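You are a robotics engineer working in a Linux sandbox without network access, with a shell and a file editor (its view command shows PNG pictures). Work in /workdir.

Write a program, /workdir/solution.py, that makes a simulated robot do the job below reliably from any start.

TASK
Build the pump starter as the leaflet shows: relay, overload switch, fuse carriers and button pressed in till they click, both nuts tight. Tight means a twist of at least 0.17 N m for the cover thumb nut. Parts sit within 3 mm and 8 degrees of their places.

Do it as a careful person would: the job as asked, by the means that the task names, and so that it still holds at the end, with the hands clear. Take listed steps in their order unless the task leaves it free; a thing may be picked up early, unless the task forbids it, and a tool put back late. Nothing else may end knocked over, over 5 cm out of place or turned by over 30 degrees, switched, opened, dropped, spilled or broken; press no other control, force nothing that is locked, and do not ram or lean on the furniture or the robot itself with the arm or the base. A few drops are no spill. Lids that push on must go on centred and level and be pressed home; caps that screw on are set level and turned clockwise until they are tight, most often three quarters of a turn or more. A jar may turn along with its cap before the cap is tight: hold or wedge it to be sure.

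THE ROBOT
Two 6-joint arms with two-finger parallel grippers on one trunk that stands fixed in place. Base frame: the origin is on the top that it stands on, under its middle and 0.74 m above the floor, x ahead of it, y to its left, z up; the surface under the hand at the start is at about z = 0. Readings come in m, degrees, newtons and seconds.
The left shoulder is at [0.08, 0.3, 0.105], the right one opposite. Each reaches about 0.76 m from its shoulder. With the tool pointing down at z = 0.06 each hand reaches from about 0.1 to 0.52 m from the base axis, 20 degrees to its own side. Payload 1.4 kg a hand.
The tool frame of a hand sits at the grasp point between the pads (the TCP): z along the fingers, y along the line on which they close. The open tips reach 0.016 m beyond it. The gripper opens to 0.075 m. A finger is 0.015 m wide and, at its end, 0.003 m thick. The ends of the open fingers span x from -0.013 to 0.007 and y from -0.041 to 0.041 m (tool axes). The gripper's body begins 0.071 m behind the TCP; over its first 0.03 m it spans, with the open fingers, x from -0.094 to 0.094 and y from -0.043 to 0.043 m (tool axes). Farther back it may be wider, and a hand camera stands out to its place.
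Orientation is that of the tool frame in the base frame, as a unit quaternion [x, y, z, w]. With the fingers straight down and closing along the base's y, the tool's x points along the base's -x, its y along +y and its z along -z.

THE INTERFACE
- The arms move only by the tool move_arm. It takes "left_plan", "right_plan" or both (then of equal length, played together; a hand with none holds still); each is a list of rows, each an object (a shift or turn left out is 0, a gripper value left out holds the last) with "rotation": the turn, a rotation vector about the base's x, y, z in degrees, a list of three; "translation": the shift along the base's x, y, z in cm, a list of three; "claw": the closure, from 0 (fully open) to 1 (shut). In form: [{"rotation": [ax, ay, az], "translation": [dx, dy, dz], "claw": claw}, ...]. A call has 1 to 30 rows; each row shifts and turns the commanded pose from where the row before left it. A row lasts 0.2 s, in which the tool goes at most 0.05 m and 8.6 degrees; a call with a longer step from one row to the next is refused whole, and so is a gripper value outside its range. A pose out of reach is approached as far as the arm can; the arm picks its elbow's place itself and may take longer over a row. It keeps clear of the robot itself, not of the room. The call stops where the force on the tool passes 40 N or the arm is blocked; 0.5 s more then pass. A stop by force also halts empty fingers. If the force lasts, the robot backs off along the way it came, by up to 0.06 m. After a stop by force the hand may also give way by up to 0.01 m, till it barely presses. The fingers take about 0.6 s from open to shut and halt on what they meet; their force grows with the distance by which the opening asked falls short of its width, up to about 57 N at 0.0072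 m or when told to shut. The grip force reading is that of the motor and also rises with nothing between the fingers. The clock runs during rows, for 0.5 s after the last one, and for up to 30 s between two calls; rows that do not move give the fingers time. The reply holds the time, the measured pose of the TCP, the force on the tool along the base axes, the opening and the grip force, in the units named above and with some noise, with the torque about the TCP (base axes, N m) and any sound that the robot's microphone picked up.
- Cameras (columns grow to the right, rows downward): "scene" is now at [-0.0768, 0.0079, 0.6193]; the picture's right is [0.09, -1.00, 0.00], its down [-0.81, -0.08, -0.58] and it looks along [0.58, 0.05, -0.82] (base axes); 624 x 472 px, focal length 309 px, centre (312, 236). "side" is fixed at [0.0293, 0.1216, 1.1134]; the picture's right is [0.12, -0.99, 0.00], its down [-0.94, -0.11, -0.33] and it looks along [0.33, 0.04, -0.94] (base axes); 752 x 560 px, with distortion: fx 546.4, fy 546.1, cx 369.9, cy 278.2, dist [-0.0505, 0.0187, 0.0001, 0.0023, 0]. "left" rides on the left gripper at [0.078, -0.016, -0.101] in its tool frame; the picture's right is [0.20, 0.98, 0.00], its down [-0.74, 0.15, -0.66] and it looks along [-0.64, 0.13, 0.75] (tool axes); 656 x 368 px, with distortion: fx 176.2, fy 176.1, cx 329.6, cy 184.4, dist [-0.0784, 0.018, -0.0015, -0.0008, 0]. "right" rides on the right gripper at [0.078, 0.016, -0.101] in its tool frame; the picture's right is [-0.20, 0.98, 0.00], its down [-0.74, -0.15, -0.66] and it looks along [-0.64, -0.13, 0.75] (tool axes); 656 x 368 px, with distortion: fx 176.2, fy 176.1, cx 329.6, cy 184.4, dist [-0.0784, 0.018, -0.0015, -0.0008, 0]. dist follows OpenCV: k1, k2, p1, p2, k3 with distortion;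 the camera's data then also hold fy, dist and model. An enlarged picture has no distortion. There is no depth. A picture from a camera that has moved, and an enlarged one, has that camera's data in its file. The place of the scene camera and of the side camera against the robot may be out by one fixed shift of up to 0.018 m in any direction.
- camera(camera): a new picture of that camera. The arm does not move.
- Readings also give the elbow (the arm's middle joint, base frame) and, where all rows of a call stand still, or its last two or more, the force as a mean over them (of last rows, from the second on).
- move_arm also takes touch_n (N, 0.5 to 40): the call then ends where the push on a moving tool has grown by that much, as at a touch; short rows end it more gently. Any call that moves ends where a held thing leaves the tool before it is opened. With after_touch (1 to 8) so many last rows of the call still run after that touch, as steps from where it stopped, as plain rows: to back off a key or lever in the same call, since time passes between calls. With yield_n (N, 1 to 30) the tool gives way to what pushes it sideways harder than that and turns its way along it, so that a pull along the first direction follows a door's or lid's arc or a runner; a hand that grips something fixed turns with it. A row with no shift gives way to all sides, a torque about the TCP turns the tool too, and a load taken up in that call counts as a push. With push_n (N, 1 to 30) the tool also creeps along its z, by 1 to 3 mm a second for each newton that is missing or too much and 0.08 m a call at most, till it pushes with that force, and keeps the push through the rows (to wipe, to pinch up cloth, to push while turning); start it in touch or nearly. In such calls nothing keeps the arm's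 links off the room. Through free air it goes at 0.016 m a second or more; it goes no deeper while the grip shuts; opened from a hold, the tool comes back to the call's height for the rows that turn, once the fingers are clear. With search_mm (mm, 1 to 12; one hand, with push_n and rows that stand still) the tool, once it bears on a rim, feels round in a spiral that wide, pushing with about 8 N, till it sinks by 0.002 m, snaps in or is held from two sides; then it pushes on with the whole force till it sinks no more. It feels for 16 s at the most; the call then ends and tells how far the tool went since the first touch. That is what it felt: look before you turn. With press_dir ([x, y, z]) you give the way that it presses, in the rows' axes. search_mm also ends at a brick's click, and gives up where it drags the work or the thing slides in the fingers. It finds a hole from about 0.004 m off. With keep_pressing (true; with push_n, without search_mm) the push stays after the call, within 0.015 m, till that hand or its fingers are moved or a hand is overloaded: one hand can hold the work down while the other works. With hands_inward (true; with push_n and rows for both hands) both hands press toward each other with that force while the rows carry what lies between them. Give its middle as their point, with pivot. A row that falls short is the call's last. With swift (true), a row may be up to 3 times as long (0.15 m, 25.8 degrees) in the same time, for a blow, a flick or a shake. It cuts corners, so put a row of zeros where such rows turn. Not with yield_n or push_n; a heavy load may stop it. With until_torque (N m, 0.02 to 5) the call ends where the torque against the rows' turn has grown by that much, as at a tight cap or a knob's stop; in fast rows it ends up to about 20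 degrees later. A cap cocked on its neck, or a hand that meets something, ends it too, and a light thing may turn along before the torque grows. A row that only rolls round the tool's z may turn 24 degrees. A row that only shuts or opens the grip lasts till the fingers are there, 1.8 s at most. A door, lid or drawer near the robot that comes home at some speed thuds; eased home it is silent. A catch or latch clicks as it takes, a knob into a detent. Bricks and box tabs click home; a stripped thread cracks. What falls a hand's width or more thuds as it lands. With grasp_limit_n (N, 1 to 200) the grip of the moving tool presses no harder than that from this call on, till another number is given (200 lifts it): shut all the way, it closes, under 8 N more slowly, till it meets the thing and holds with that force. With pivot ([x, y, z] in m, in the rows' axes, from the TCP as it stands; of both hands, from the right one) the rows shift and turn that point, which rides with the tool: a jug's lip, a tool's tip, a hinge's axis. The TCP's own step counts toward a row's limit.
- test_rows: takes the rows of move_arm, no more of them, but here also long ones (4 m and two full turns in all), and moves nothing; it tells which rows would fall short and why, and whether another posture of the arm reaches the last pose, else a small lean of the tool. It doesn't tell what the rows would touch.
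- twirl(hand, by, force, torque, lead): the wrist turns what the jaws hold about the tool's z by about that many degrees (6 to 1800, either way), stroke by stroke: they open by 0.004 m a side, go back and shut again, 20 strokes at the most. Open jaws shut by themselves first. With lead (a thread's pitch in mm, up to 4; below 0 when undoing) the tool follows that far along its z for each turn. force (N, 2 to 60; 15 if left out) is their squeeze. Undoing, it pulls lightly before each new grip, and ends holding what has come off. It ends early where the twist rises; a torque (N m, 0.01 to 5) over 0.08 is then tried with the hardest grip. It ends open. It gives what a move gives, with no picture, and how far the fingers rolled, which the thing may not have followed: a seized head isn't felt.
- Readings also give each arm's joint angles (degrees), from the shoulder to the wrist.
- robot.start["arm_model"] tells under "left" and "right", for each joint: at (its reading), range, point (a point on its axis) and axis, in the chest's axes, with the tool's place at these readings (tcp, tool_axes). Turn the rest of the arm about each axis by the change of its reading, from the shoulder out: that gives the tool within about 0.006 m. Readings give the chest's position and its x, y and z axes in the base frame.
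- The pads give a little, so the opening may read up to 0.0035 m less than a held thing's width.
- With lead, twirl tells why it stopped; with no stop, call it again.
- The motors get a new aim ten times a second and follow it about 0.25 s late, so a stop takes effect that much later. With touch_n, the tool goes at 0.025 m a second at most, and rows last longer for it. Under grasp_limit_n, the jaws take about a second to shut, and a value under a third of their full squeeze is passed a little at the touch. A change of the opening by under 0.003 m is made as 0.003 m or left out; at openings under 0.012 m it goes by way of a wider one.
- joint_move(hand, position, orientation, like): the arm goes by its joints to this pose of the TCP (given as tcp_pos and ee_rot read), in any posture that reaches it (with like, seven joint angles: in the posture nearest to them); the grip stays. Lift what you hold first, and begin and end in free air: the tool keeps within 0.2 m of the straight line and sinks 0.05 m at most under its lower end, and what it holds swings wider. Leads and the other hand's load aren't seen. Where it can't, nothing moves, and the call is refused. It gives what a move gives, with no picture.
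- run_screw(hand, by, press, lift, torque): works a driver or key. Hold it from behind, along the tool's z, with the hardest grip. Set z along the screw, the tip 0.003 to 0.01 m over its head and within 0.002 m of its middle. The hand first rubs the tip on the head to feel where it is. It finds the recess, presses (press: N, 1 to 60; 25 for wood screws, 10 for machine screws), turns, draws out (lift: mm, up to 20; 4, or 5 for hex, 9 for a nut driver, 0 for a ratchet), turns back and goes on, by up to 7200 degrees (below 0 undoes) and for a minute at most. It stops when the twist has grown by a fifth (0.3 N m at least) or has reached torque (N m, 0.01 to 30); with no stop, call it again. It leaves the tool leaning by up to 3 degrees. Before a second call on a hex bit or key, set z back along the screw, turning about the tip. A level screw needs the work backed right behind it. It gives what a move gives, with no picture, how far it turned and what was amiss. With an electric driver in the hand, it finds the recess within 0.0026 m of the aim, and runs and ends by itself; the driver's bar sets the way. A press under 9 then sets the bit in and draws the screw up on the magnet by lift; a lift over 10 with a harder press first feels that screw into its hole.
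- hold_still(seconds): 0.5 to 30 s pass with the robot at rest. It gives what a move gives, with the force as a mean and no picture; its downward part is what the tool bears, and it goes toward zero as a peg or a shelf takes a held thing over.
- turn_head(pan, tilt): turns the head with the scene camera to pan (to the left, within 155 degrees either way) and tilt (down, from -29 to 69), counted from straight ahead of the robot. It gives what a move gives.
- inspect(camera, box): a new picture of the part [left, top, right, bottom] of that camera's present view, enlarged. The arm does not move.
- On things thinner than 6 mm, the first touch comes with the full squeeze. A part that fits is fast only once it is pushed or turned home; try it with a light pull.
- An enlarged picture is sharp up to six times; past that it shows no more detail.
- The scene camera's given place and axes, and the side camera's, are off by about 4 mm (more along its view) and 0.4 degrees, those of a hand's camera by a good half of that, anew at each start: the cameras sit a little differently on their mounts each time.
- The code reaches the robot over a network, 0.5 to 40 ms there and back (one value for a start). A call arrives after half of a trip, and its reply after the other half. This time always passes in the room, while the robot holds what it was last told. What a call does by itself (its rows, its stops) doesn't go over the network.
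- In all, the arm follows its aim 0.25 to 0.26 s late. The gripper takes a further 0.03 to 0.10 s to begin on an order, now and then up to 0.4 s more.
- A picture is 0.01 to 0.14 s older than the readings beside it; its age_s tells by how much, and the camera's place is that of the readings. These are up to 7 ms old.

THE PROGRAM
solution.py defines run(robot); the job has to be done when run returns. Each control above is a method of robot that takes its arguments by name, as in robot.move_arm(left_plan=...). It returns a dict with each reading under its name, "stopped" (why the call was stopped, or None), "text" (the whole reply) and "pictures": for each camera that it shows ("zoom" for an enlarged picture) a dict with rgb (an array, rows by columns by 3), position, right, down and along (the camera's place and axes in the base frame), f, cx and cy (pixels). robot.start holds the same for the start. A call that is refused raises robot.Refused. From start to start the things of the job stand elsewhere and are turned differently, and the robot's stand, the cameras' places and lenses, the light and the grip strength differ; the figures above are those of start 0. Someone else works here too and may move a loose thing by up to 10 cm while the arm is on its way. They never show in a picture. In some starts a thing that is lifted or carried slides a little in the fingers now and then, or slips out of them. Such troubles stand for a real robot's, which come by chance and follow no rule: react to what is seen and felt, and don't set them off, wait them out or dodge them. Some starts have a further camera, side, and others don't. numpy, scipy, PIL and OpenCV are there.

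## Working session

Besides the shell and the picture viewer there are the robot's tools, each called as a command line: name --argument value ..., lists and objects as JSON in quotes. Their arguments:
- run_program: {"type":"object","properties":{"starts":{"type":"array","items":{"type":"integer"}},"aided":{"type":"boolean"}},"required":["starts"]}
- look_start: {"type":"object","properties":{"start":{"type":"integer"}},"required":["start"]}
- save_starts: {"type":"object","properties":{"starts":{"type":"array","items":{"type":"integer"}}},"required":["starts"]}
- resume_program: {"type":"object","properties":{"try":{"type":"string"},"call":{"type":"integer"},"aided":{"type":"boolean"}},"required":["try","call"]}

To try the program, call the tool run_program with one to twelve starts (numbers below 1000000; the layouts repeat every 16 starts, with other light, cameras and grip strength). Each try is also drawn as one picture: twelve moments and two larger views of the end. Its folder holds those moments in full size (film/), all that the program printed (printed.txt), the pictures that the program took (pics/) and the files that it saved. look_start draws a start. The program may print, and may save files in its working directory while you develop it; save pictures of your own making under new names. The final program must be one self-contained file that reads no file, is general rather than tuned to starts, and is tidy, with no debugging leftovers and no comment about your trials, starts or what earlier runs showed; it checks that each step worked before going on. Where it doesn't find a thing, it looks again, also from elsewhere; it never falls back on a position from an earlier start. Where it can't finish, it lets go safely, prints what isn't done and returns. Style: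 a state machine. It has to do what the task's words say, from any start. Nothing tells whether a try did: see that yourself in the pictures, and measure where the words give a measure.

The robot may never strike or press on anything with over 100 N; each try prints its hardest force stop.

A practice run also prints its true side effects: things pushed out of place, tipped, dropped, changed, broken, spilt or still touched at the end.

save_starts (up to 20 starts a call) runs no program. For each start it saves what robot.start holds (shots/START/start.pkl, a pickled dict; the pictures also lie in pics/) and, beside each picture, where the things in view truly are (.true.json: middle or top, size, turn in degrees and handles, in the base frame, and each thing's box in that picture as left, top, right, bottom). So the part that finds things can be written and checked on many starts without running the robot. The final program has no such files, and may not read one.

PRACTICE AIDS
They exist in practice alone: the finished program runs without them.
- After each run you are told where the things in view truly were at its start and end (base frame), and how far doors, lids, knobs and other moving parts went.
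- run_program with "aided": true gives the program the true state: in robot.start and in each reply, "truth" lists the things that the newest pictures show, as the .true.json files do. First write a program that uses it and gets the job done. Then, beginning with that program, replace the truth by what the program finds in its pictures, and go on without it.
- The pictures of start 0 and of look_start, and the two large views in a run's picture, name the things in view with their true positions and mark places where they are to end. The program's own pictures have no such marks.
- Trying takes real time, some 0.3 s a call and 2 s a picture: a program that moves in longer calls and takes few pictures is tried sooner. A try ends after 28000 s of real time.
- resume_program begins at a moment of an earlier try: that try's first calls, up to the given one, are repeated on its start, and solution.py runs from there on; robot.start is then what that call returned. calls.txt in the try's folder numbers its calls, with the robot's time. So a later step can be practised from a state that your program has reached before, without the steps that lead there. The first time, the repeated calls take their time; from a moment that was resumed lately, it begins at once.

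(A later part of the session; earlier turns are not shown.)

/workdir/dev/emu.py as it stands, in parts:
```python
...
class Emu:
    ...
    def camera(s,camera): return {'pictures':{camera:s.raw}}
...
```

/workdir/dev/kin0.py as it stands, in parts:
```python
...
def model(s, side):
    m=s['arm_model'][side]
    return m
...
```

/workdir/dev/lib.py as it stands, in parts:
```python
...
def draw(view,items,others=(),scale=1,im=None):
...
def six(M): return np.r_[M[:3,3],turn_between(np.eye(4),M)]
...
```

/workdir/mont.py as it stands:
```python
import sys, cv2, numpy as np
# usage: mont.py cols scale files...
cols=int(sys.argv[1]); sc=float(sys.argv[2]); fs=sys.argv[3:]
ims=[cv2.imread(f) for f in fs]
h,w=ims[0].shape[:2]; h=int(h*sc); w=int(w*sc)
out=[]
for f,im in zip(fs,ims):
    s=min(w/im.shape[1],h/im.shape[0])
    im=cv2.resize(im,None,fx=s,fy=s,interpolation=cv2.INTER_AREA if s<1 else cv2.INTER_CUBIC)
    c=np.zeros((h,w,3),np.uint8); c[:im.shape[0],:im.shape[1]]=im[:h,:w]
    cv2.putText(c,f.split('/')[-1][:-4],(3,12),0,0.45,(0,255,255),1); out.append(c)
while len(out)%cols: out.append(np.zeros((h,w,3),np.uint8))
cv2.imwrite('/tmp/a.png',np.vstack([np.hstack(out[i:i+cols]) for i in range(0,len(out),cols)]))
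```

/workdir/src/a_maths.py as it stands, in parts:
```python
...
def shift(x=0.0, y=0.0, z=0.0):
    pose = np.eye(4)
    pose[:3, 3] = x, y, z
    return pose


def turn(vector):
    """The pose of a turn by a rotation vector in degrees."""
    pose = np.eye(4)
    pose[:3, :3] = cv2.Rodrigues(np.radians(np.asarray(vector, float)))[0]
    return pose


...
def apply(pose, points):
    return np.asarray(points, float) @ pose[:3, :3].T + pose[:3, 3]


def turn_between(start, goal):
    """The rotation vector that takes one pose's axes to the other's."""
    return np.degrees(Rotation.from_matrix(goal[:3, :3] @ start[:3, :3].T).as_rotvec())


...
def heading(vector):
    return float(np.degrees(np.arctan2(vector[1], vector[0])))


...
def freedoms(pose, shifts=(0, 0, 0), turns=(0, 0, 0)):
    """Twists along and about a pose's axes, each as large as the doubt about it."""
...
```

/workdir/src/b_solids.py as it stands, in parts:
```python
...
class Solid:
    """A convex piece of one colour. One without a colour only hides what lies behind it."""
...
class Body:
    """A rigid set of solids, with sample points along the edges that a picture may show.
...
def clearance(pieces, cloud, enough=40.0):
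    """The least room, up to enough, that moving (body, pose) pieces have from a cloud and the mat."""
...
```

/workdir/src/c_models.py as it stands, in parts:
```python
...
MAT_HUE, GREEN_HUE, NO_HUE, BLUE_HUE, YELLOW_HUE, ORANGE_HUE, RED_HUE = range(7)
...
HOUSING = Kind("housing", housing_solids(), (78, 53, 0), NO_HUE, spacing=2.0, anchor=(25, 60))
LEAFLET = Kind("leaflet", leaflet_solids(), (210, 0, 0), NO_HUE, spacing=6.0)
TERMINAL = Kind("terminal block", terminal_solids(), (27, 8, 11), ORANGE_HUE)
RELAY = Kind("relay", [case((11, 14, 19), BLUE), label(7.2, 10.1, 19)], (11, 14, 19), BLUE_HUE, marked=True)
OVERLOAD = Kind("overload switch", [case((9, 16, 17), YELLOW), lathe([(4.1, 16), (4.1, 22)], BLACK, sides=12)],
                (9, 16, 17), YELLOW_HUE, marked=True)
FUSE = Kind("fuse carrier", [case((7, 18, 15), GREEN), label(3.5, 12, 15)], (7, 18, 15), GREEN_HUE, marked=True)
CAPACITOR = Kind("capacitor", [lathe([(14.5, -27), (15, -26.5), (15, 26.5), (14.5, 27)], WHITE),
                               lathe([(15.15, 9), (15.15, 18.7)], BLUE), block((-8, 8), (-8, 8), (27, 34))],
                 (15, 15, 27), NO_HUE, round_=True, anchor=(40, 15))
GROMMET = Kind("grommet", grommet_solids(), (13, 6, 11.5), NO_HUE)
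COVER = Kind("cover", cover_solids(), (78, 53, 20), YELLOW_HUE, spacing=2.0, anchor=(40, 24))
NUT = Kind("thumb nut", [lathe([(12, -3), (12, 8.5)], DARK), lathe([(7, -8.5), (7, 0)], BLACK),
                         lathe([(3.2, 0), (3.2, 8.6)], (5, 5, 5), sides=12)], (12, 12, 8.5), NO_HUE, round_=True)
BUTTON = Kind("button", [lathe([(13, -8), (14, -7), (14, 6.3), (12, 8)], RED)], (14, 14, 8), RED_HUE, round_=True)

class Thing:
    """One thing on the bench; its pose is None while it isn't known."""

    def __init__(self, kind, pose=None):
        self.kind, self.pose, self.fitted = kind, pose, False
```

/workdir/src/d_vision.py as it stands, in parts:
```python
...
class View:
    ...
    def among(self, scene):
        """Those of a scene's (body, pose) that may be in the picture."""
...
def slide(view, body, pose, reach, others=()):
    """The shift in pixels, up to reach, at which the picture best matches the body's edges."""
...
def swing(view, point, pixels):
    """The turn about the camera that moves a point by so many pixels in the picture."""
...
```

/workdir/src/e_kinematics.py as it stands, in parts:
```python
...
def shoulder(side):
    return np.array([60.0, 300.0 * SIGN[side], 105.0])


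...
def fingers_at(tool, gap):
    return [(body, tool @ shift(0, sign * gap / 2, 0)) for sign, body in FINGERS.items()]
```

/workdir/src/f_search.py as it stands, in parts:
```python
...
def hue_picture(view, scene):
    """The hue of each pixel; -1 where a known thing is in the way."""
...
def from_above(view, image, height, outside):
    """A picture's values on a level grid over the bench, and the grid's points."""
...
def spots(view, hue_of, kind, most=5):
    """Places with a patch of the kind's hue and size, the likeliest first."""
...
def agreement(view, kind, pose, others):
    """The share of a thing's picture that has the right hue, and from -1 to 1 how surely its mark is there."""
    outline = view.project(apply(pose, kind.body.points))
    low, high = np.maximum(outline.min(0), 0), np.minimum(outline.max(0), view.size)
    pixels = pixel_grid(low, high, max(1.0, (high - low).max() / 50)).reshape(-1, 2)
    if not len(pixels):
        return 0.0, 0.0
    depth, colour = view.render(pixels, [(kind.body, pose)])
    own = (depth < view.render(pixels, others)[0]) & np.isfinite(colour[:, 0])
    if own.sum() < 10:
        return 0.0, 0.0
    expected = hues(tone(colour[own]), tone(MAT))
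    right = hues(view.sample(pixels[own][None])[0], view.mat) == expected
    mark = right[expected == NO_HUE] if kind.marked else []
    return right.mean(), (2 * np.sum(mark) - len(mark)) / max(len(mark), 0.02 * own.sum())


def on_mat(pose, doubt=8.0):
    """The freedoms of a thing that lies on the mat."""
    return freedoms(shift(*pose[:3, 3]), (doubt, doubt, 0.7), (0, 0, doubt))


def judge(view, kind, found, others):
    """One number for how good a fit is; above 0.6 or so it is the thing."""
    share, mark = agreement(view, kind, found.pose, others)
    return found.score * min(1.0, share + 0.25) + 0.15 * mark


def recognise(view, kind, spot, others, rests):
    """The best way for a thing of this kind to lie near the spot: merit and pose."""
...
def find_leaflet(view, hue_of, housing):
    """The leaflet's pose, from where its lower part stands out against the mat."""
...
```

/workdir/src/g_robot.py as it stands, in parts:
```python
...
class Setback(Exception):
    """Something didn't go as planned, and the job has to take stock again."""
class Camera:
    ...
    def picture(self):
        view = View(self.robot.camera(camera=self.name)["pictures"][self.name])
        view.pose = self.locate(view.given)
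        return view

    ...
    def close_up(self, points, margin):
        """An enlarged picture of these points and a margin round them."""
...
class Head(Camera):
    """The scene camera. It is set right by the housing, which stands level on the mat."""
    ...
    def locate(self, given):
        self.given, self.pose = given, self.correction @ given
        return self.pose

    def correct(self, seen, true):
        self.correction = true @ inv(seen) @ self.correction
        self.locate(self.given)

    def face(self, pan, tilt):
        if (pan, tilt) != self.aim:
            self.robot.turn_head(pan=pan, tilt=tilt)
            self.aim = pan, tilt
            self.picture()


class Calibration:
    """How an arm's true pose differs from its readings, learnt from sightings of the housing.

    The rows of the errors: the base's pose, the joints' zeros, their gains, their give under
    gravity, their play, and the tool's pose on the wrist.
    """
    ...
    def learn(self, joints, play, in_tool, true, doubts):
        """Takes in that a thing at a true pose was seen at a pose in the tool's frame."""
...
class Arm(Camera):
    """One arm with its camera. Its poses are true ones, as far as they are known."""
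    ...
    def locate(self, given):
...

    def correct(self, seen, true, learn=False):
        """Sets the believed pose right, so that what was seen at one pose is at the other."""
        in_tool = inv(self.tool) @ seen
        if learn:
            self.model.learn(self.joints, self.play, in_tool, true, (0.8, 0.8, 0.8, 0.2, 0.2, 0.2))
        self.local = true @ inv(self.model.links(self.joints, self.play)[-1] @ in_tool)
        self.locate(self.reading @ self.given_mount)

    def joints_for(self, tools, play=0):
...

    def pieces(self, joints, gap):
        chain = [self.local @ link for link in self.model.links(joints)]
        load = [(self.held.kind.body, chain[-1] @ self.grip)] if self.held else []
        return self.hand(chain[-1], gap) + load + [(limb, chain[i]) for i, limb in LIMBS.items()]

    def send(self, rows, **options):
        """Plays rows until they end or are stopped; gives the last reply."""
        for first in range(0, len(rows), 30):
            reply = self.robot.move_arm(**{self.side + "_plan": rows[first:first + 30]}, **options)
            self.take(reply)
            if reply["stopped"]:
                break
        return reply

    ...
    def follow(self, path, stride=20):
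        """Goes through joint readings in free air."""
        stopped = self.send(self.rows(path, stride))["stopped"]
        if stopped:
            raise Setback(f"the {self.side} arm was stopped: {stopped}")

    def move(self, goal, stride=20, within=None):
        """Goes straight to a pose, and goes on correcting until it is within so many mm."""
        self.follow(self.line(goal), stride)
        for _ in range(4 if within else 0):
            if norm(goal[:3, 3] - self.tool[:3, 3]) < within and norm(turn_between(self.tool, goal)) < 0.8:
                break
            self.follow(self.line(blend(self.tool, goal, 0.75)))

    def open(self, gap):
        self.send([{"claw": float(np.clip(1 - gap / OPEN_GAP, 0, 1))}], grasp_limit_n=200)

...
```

```bash
cd /workdir; cat > src/h_bench.py <<'E'
# --------------------------------------------------------------------------------------------
# The bench: where everything is, and safe ways between
# --------------------------------------------------------------------------------------------

TUCKED = np.array([0.0, -10, 100, 86, 90, 0])
PARKED = np.array([-135.0, 10, 80, 86, 90, 0])
STAND_CLOUD = STAND.cloud(10)
LIMB_CLOUDS = {link: limb.cloud(25) for link, limb in LIMBS.items()}
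BACK_WALL = np.array([(x, 200, z) for x in range(-900, 900, 40) for z in range(0, 500, 40)], float)
SURE = 0.55


def joint_room(joints):
    """How many degrees a posture is from the nearest limit or from a straight elbow."""
    room = np.minimum(joints - LOWEST, HIGHEST - joints).min(-1)
    return np.nan_to_num(np.minimum(room, (joints[..., 2] - 24) / 2), nan=-1.0)


def tucked(joints):
    return np.r_[joints[0], TUCKED[1:5], np.clip(joints[5], -60, 60)]


class Bench:
    """What is known of the things and the robot, and the means of finding out more."""

    def __init__(self, robot, kinds):
        self.head = Head(robot)
        self.arms = [Arm(robot, side) for side in SIGN]
        self.housing, self.leaflet = Thing(HOUSING), Thing(LEAFLET)
        self.parts = [Thing(kind) for kind in kinds]
        self.mat_outline = None
        self.random = np.random.default_rng(0)

    def standing(self, without=None):
        """The things whose places are known and which aren't in a hand."""
        carried = [arm.held for arm in self.arms]
        return [thing for thing in (self.housing, self.leaflet, *self.parts)
                if thing.pose is not None and thing is not without and thing not in carried]

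    def loose(self):
        return [part for part in self.parts if not part.fitted and all(part is not arm.held for arm in self.arms)]

    def robot_scene(self):
        return [(STAND, np.eye(4))] + [piece for arm in self.arms for piece in arm.scene()]

    def scene(self, without=None):
        """Everything that a picture may show, as (body, pose)."""
        carried = [(arm.held.kind.body, arm.tool @ arm.grip) for arm in self.arms if arm.held not in (None, without)]
        return self.robot_scene() + carried + [(thing.kind.body, thing.pose)
                                               for thing in self.standing(without) if thing.known]

    def obstacles(self, arm, without=None):
        """Points on everything that this arm must not touch."""
        clouds = [STAND_CLOUD] + [apply(thing.pose, thing.kind.cloud) for thing in self.standing(without)]
        if self.leaflet.known:
            clouds.append(apply(self.leaflet.pose, BACK_WALL))
        for other in self.arms:
            if other is not arm:
                chain = other.links(other.joints)
                clouds += [apply(chain[link], cloud) for link, cloud in LIMB_CLOUDS.items()]
                clouds += [apply(pose, body.points) for body, pose in other.hand(other.tool, other.gap)]
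        return np.vstack(clouds)

    # Moving

    def room(self, arm, joints, gap, cloud, enough=40.0, loaded=True):
        """How far the arm in this posture is from the cloud, the mat and its own upper arm."""
        chain = arm.links(joints)
        hand = arm.hand(chain[-1], gap) + ([(arm.held.kind.body, chain[-1] @ arm.grip)] if arm.held and loaded else [])
        enough = clearance(hand, apply(chain[1], LIMB_CLOUDS[1]), enough)
        return clearance(hand + [(LIMBS[2], chain[2]), (LIMBS[3], chain[3])], cloud, enough)

    def detours(self, start, goal):
        """Lists of postures that may lead from one to the other, the shortest first."""
        yield []
        for out, back in sorted(itertools.product((0, 8, 16, 26, 38), repeat=2), key=sum)[1:]:
            yield [start - (0, out, 0, 0, 0, 0), goal - (0, back, 0, 0, 0, 0)]
        for rise in (0, 10, 22):
            raised = [posture - (0, rise, 0, 0, 0, 0) for posture in (start, goal)]
            yield [raised[0], tucked(start), tucked(goal), raised[1]]
        for _ in range(60):
            near = [posture + self.random.normal(size=6) * (6, 8, 10, 14, 10, 10) - (0, 10, 0, 0, 0, 0)
                    for posture in (start, goal)]
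            yield [near[0], tucked(near[0]), tucked(near[1]), near[1]]

    def travel(self, arm, goal, berth=25.0):
        """Takes the arm to a posture by a way on which it touches nothing."""
        for other in self.arms:
            if other is not arm and goal is not PARKED:
                self.park(other)
        cloud, start = self.obstacles(arm), arm.joints
        ends = [(arm.links(posture)[-1][:3, 3], self.room(arm, posture, arm.gap, cloud)) for posture in (start, goal)]

        def clear(a, b):
            share, sweep = 0.0, np.abs(b - a) @ (10, 10, 8, 5.5, 4, 2.5) + 1
            while share < 1:
                joints = a + share * (b - a)
                here = arm.links(joints)[-1][:3, 3]
                needed = min(berth, *(room - 1.5 + 0.25 * norm(here - end) for end, room in ends))
                room = self.room(arm, joints, arm.gap, cloud, berth + 25)
                if room < needed:
                    return False
                share += max(room - needed / 2, 6) / sweep
            return True

        for vias in self.detours(start, goal):
            stops = [start, *vias, goal]
            if all(joint_room(via) > 2 for via in vias) and all(map(clear, stops, stops[1:])):
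                return arm.sweep(stops[1:])
        raise Setback(f"there is no free way for the {arm.side} arm")

    def park(self, arm):
        if np.abs(arm.joints - PARKED).max() > 8:
            self.travel(arm, PARKED)

    def swing_back(self, arm):
        """Parks an arm before anything is known: it is drawn in first, and turns on the spot."""
        arm.sweep([tucked(arm.joints), tucked(PARKED), PARKED])

    # The housing, and the cameras' and arms' errors

    def find_housing(self):
        view, others = self.head.picture(), self.robot_scene()
        for spot in spots(view, hue_picture(view, others), HOUSING):
            zoom = self.head.close_up(spot, 150)
            pose = recognise(zoom, HOUSING, spot, zoom.among(others), HOUSING.rests)[1]
            if pose is not None:
                found = fit([zoom], HOUSING.body, pose, freedoms(pose, (5, 5, 15), (1, 1, 2)), others, (8, 4, 3))
                if found.score > 0.6:
                    self.housing.place(shift(*found.pose[:2, 3]) @ rz(heading(found.pose[:3, 0])))
                    self.head.correct(found.pose, self.housing.pose)
                    return True
        return False

    def find_surroundings(self):
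        """Finds the leaflet and how far the mat goes."""
        view, others = self.head.picture(), self.scene(self.leaflet)
        hue_of = hue_picture(view, others)
        score, pose = find_leaflet(view, hue_of, self.housing.pose)
        if score > 0.6:
            self.leaflet.place(fit([view], LEAFLET.body, pose, on_mat(pose, 10), others, (5, 3)).pose)
        mat, points = from_above(view, hue_of == MAT_HUE, 0.0, 0.0)
        self.mat_outline = ConvexHull(points[cv2.erode(mat, np.ones((7, 7))) > 0][:, :2]).equations

    def housing_in(self, view, wide=False):
        """Fits the housing in a view; wide if the camera may be several degrees off."""
        pose, middle = self.housing.pose, apply(self.housing.pose, (0, 0, 25))
        attached = [(part.kind.body, inv(pose) @ part.pose) for part in self.standing() if part.fitted]
        others = view.among([piece for piece in self.scene(self.housing)
                             if not any(piece[1] is part.pose for part in self.parts if part.fitted)])
        scale = view.focal[0] / view.depth(middle)
        if wide:
            guesses = []
            for roll in range(-9, 10, 3):
                sight = middle - view.pose[:3, 3]
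                rolled = shift(*middle) @ turn(sight / norm(sight) * roll) @ shift(*-middle) @ pose
                pixels, score = slide(view, HOUSING.body, rolled, int(view.focal[0] * 0.16), others)
                guesses.append((score, swing(view, middle, pixels) @ rolled))
            pose = max(guesses, key=lambda guess: guess[0])[1]
        twists = freedoms(view.pose, turns=(1, 1, 1)) + freedoms(pose @ shift(z=25), (6, 6, 6), (2, 2, 2))
        reaches = [int(scale * size) + 3 for size in ((9, 5, 2, 0) if wide else (4, 1.5, 0))]
        return fit([view], HOUSING.body, pose, twists, others, reaches, attached)

    def sight_housing(self, camera, wide=False):
        """Corrects a camera's pose by a close-up of the housing; gives the view, if it is there."""
        corners = list(itertools.product((-100, 100), (-66, 66), (0, 45)))
        view = camera.close_up(apply(self.housing.pose, corners), 45 if wide else 5)
        found = self.housing_in(view, wide)
        if found.score < 0.6 and not wide:
            found = max(found, self.housing_in(view, True), key=lambda result: result.score)
        if found.score < 0.55 or found.count < 150:
            return None
        camera.correct(found.pose, self.housing.pose)
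        view.pose = camera.pose
        return view

    def find_mount(self, arm):
        """Measures where the hand's camera sits, from its picture of the fingers."""
        fingers = Body([Solid(apply(pose, solid.points), solid.colour)
                        for body, pose in fingers_at(np.eye(4), arm.gap) for solid in body.solids])
        view = arm.close_up(apply(arm.tool, [(0, y, z) for y in (-45, 45) for z in (-25, TIP)]), 5)
        found = fit([view], fingers, arm.tool, freedoms(arm.pose, (2, 2, 2), (0.2, 0.2, 0.2)), (), (14, 8, 4, 3))
        if found.score > 0.55:
            arm.mount = inv(found.pose) @ arm.pose
        return found.score > 0.55

    def viewpoints(self, arm, count):
        """Postures, as unlike as can be, from which the hand's camera sees the housing."""
        middle = apply(self.housing.pose, (0, 0, 20))
        facing = -SIGN[arm.side] * heading(middle - shoulder(arm.side))
        joints = self.random.uniform((facing - 45, -30, 50, -50, 45, -100), (facing + 45, 55, 140, 45, 135, 100), (6000, 6))
        joints[:, 3] += 180 - joints[:, 1] - joints[:, 2]
        cameras = arm.links(joints)[-1] @ arm.mount
        x, y, depth = (inv(cameras) @ (*middle, 1)).T[:3]
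        good = ((joint_room(joints) > 10) & (np.abs(x) < 0.6 * depth) & (y > -0.5 * depth) & (y < -0.05 * depth)
                & (depth > 170) & (depth < 340) & (cameras[:, 2, 3] > 0.65 * norm([x, y, depth], axis=0)))
        cloud = self.obstacles(arm)
        joints = np.array([q for q in joints[good][:150] if self.room(arm, q, OPEN_GAP, cloud, 51) > 50]).reshape(-1, 6)
        scaled = joints * (2, 2, 1.5, 1, 1.3, 0.6)
        apart = 1 / (1 + norm(joints[:, 3:] - (70, 90, 0), axis=1))
        for k in range(min(count, len(joints))):
            chosen = apart.argmax()
            yield joints[chosen]
            apart = np.minimum(apart if k else np.inf, norm(scaled - scaled[chosen], axis=1))

    def calibrate(self, arm):
        """Learns the arm's errors by looking at the housing from several postures."""
        mounted = self.find_mount(arm)
        for joints in self.viewpoints(arm, 12):
            self.travel(arm, joints, berth=45)
            mounted = mounted or (not arm.model.sightings and self.find_mount(arm))
            self.sight_housing(arm, wide=True)
            arm.forget_local()
            if len(arm.model.sightings) >= 6:
                break
        return len(arm.model.sightings) >= 3

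    # The loose parts

    def identify(self, part, view, spot, rests):
        merit, pose = recognise(view, part.kind, spot, view.among(self.scene(part)), rests)
        if merit > SURE:
            part.place(pose)
        return part.known

    def search(self, camera):
        """Checks the loose parts against a new picture and looks in it for those that are missing."""
        view, zooms = camera.picture(), {}
        for part in self.loose():
            if part.known and agreement(view, part.kind, part.pose, self.scene(part))[0] < 0.3:
                part.known = False
        for unusual in (False, True):
            for part in sorted(self.loose(), key=lambda part: part.kind.hue == NO_HUE):
                kind = part.kind
                rests = [rest for i, rest in enumerate(kind.rests) if (i != kind.marked) == unusual]
                if part.known or not rests:
                    continue
                for spot in filter(self.is_on_mat, spots(view, hue_picture(view, self.scene()), kind)):
                    key = (*(spot[:2] // 12), kind is COVER)
                    if key not in zooms:
                        zooms[key] = camera.close_up(spot, 1.3 * kind.radius + 20)
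                    if self.identify(part, zooms[key], spot, rests):
                        break

    def is_on_mat(self, point, margin=-25.0):
        return (self.mat_outline @ (*point[:2], 1)).max() < -margin
E
python3 - <<'E'
s=open('/workdir/src/g_robot.py').read()
s=s.replace('''    def correct(self, seen, true, learn=False):
        """Sets the believed pose right, so that what was seen at one pose is at the other."""
        in_tool = inv(self.tool) @ seen
        if learn:
            self.model.learn(self.joints, self.play, in_tool, true, (0.8, 0.8, 0.8, 0.2, 0.2, 0.2))
        self.local = true @ inv(self.model.links(self.joints, self.play)[-1] @ in_tool)
        self.locate(self.reading @ self.given_mount)
''','''    def correct(self, seen, true):
        """Learns from a thing seen at one pose that is at the other, and makes up the rest locally."""
        in_tool = inv(self.tool) @ seen
        self.model.learn(self.joints, self.play, in_tool, true, (0.8, 0.8, 0.8, 0.2, 0.2, 0.2))
        self.set_local(true @ inv(self.model.links(self.joints, self.play)[-1] @ in_tool))

    def set_local(self, local):
        self.local = local
        self.locate(self.reading @ self.given_mount)

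    def forget_local(self):
        self.set_local(np.eye(4))

    def links(self, joints):
        return [self.local @ link for link in self.model.links(joints)]
''')
a=s.index("    def pieces(self"); b=s.index("    def send(self")
s=s[:a]+'''    def scene(self):
        chain = self.links(self.joints)
        return self.hand(self.tool, self.gap) + [(limb, chain[link]) for link, limb in LIMBS.items()]

'''+s[b:]
s=s.replace('''    def move(self, goal''','''    def sweep(self, postures):
        """Goes through postures by turning the joints evenly, with a short halt at each."""
        path, last = [], self.joints
        for posture in postures:
            tools = links(self.side, np.linspace(last, posture, 11))[-1]
            length = norm(np.diff(tools[:, :3, 3], axis=0), axis=1).max() * 10
            twist = max(norm(turn_between(a, b)) for a, b in zip(tools, tools[1:])) * 10
            path += [*np.linspace(last, posture, int(max(length / 38, twist / 8)) + 2)[1:], posture]
            last = posture
        self.follow(path, 45)

    def move(self, goal''')
open('/workdir/src/g_robot.py','w').write(s)
s=open('/workdir/src/c_models.py').read()
a=s.index('class Thing:')
s=s[:a]+'''class Thing:
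    """One thing on the bench. Its pose is where it was last seen; known says that this still holds."""

    def __init__(self, kind):
        self.kind, self.pose, self.known, self.fitted = kind, None, False, False

    def place(self, pose):
        self.pose, self.known = pose, True
'''
open('/workdir/src/c_models.py','w').write(s)
s=open('/workdir/src/f_search.py').read()
s=s.replace('''    if not len(pixels):
        return 0.0, 0.0
''','''    if not len(pixels) or view.depth(pose[:3, 3]) < 30:
        return np.nan, 0.0
''').replace('''    if own.sum() < 10:
        return 0.0, 0.0
''','''    if own.sum() < max(40, 0.2 * np.isfinite(depth).sum()):
        return np.nan, 0.0
''').replace('''    """The share of a thing's picture that has the right hue, and from -1 to 1 how surely its mark is there."""
''','''    """The share of a thing's picture that has the right hue (not a number if it is hidden), and
    from -1 to 1 how surely its label or knob is there."""
''').replace("    return found.score * min(1.0, share + 0.25) + 0.15 * mark","    return found.score * min(1.0, np.nan_to_num(share) + 0.25) + 0.15 * mark")
open('/workdir/src/f_search.py','w').write(s)
E
cat > solution.py <<'E'
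import sys; sys.path.insert(0,'/workdir/dev')
from lib import *
def run(robot):
    t0=time.time()
    b=Bench(robot,[TERMINAL,RELAY,OVERLOAD,FUSE,FUSE,CAPACITOR,GROMMET,GROMMET,COVER,NUT,NUT,BUTTON])
    for a in b.arms: b.swing_back(a)
    print(b.find_housing(),six(b.housing.pose)); b.find_surroundings(); b.search(b.head)
    print('missing',[p.kind.name for p in b.parts if not p.known],time.time()-t0)
    hi=b.housing_in; k=[0]
    def spy(view,wide=False):
        f=hi(view,wide); k[0]+=1; print('  fit %.2f'%f.score,f.count,six(inv(b.housing.pose)@f.pose)); cv2.imwrite('h%02d.png'%k[0],draw(view,[(HOUSING.body,f.pose)],b.robot_scene())); return f
    b.housing_in=spy
    for a in b.arms:
        print(a.side,b.calibrate(a),six(inv(a.given_mount)@a.mount),time.time()-t0); print(a.model.errors)
        for q in b.viewpoints(a,4):
            b.travel(a,q); b.sight_housing(a); print('    local',six(inv(b.housing.pose)@a.local@b.housing.pose),q); a.forget_local()
        m=a.mount; a.open(40); b.find_mount(a); print('mount again',six(inv(m)@a.mount)); a.open(75)
    print(time.time()-t0); print(' '*2500)
E
```

```text
(no output)
```

run_program --starts '[0]'

```text
start 0: the program ran to its end; ended at 152 s after 77 calls; force stops 0; side effects: none; picture: runs/010_start0/film.png
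truly, at the start (base frame, m): run capacitor middle [0.505, 0.277, 0.031], turned 12.0 degrees; terminal block middle [0.397, 0.207, 0.011], turned 154.0 degrees; cable grommet middle [0.504, 0.134, 0.011], turned -146.0 degrees; cable grommet middle [0.459, 0.109, 0.011], turned 121.0 degrees; starter cover middle [0.24, -0.116, 0.032], turned -131.0 degrees; start relay middle [0.385, 0.335, 0.011], turned 153.0 degrees; overload switch middle [0.341, 0.422, 0.009], turned -15.0 degrees; fuse carrier middle [0.473, 0.224, 0.007], turned -145.0 degrees; fuse carrier middle [0.286, 0.261, 0.007], turned 115.0 degrees; cover thumb nut middle [0.394, 0.038, 0.009], turned -100.0 degrees; cover thumb nut middle [0.367, -0.025, 0.009], turned 103.0 degrees; stop button middle [0.194, 0.087, 0.008], turned 29.0 degrees; leaflet middle [0.522, -0.148, 0.133], turned -133.0 degrees
truly, at the end (base frame, m): run capacitor middle [0.505, 0.277, 0.031], turned 12.0 degrees; terminal block middle [0.397, 0.207, 0.011], turned 154.0 degrees; cable grommet middle [0.504, 0.134, 0.011], turned -146.0 degrees; cable grommet middle [0.459, 0.109, 0.011], turned 121.0 degrees; starter cover middle [0.24, -0.116, 0.032], turned -131.0 degrees; start relay middle [0.385, 0.335, 0.011], turned 153.0 degrees; overload switch middle [0.341, 0.422, 0.009], turned -15.0 degrees; fuse carrier middle [0.473, 0.224, 0.007], turned -145.0 degrees; fuse carrier middle [0.286, 0.261, 0.007], turned 115.0 degrees; cover thumb nut middle [0.394, 0.038, 0.009], turned -100.0 degrees; cover thumb nut middle [0.367, -0.025, 0.009], turned 103.0 degrees; stop button middle [0.194, 0.087, 0.008], turned 29.0 degrees; leaflet middle [0.522, -0.148, 0.133], turned -133.0 degrees
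```

```bash
cd /workdir; head -c 5000 runs/010_start0/printed.txt | sed 's/ *$//'; python3 mont.py 4 0.55 $(ls runs/010_start0/h*.png | sed -n '1,4p;7,8p;11,14p;17,18p')
```

```text
True [ 315.78   87.81    0.     -0.     -0.   -134.9 ]
missing [] 67.23538589477539
  fit 0.81 2387 [-20.77   3.14  -7.65  -2.36   1.47  -1.36]
  fit 0.78 2889 [ 9.19 -2.04 -1.77 -2.   -0.39 -0.17]
  fit 0.76 2627 [ 1.82 -1.14 -2.2  -0.91  0.07 -0.13]
  fit 0.76 2115 [-0.1  -0.68 -0.34 -0.34  0.44 -0.2 ]
  fit 0.77 2498 [ 1.49  0.29  0.52  0.12 -0.15  0.1 ]
  fit 0.76 2536 [-0.07  0.02  1.76 -0.32  0.09  0.11]
left True [-0.25 -0.7  -0.83 -0.36  0.05  0.05] 126.8783712387085
[[-17.56   4.2   -0.27  -0.05  -1.2    0.08]
 [ -0.37   0.31  -0.14  -2.6   -1.23   1.71]
 [  0.09  -0.03  -0.03   0.06   0.04  -0.15]
 [ -0.     0.05   0.12  -0.08   0.14   0.  ]
 [ -0.14  -0.04  -0.01  -0.06  -0.09  -0.16]
 [ -0.28  -0.63   0.04   0.05   0.25   0.01]]
  fit 0.78 2375 [-1.81 -0.56 -0.54  0.19  0.31  0.26]
    local [ 1.11  0.37  0.36 -0.13 -0.19 -0.18] [ 50.34 -11.94 104.22  68.89  92.9  -10.77]
  fit 0.74 2629 [-0.17 -0.02  0.04 -0.2  -0.07  0.17]
    local [ 0.09 -0.05 -0.18  0.13  0.04 -0.13] [ -4.39 -26.43 123.13  63.78  55.04  75.  ]
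  fit 0.79 2419 [ 0.52 -0.09  0.07 -0.19  0.08 -0.34]
    local [-0.27 -0.04 -0.04  0.12 -0.06  0.25] [23.22 10.39 92.99 76.37 62.73 86.34]
  fit 0.79 2588 [ 0.31  1.29  1.08  0.32  0.07 -0.18]
    local [-0.08 -0.41 -0.11 -0.09 -0.03  0.09] [ 79.47 -22.96 131.52  58.64 133.3  -81.14]
mount again [-0.26 -0.1   0.05 -0.09  0.1  -0.01]
  fit 0.80 2730 [-14.35   8.41   0.23   0.84   1.33  -0.39]
  fit 0.82 2581 [ 1.94  2.35  0.66  0.43 -0.05 -0.35]
  fit 0.80 2304 [-2.41 -1.25  2.62 -0.12  0.81  0.27]
  fit 0.74 2581 [-1.54  1.6  -0.5  -0.35  0.15 -0.2 ]
  fit 0.78 2882 [ 0.44 -1.31 -0.6  -0.1  -0.15  0.28]
  fit 0.79 2609 [ 0.08 -1.43  0.21  0.12 -0.09  0.43]
right True [ 2.92  1.48  0.27 -0.27  0.01  0.12] 225.5691785812378
[[ 1.45  1.35 -1.79 -0.07 -0.28 -0.01]
 [-0.12 -0.36  0.18  1.54 -1.07  0.16]
 [-0.06 -0.02 -0.1  -0.11 -0.06 -0.14]
 [ 0.    0.04  0.11  0.4   0.28 -0.  ]
 [-0.09 -0.03 -0.03 -0.06 -0.11 -0.15]
 [ 0.43 -0.15  0.25 -0.08  0.4   0.01]]
  fit 0.79 2439 [-0.27  0.12 -0.33  0.06  0.1  -0.12]
    local [ 0.1  -0.01  0.21 -0.03 -0.06  0.08] [ 61.02   5.74  91.6   56.01 100.92  -5.06]
  fit 0.81 1853 [-0.35 -0.05  0.13 -0.18  0.32 -0.16]
    local [-0.03 -0.01  0.15  0.09 -0.15  0.09] [40.51 10.42 99.26 65.51 48.03 97.08]
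  fit 0.77 2510 [-1.06 -2.54  0.63  0.03  0.09  0.22]
    local [ 0.47  0.74 -0.21 -0.07  0.03 -0.09] [ 71.88  32.96  54.48  65.53 114.77  63.22]
  fit 0.77 2323 [ 0.24  0.91  0.11 -0.22 -0.03 -0.15]
    local [-0.16 -0.45 -0.03  0.15  0.02  0.07] [ 70.9  -12.65 115.03  28.57 105.29  91.05]
mount again [ 0.88 -0.34  1.02 -0.02 -0.38  0.13]
251.89225673675537
```

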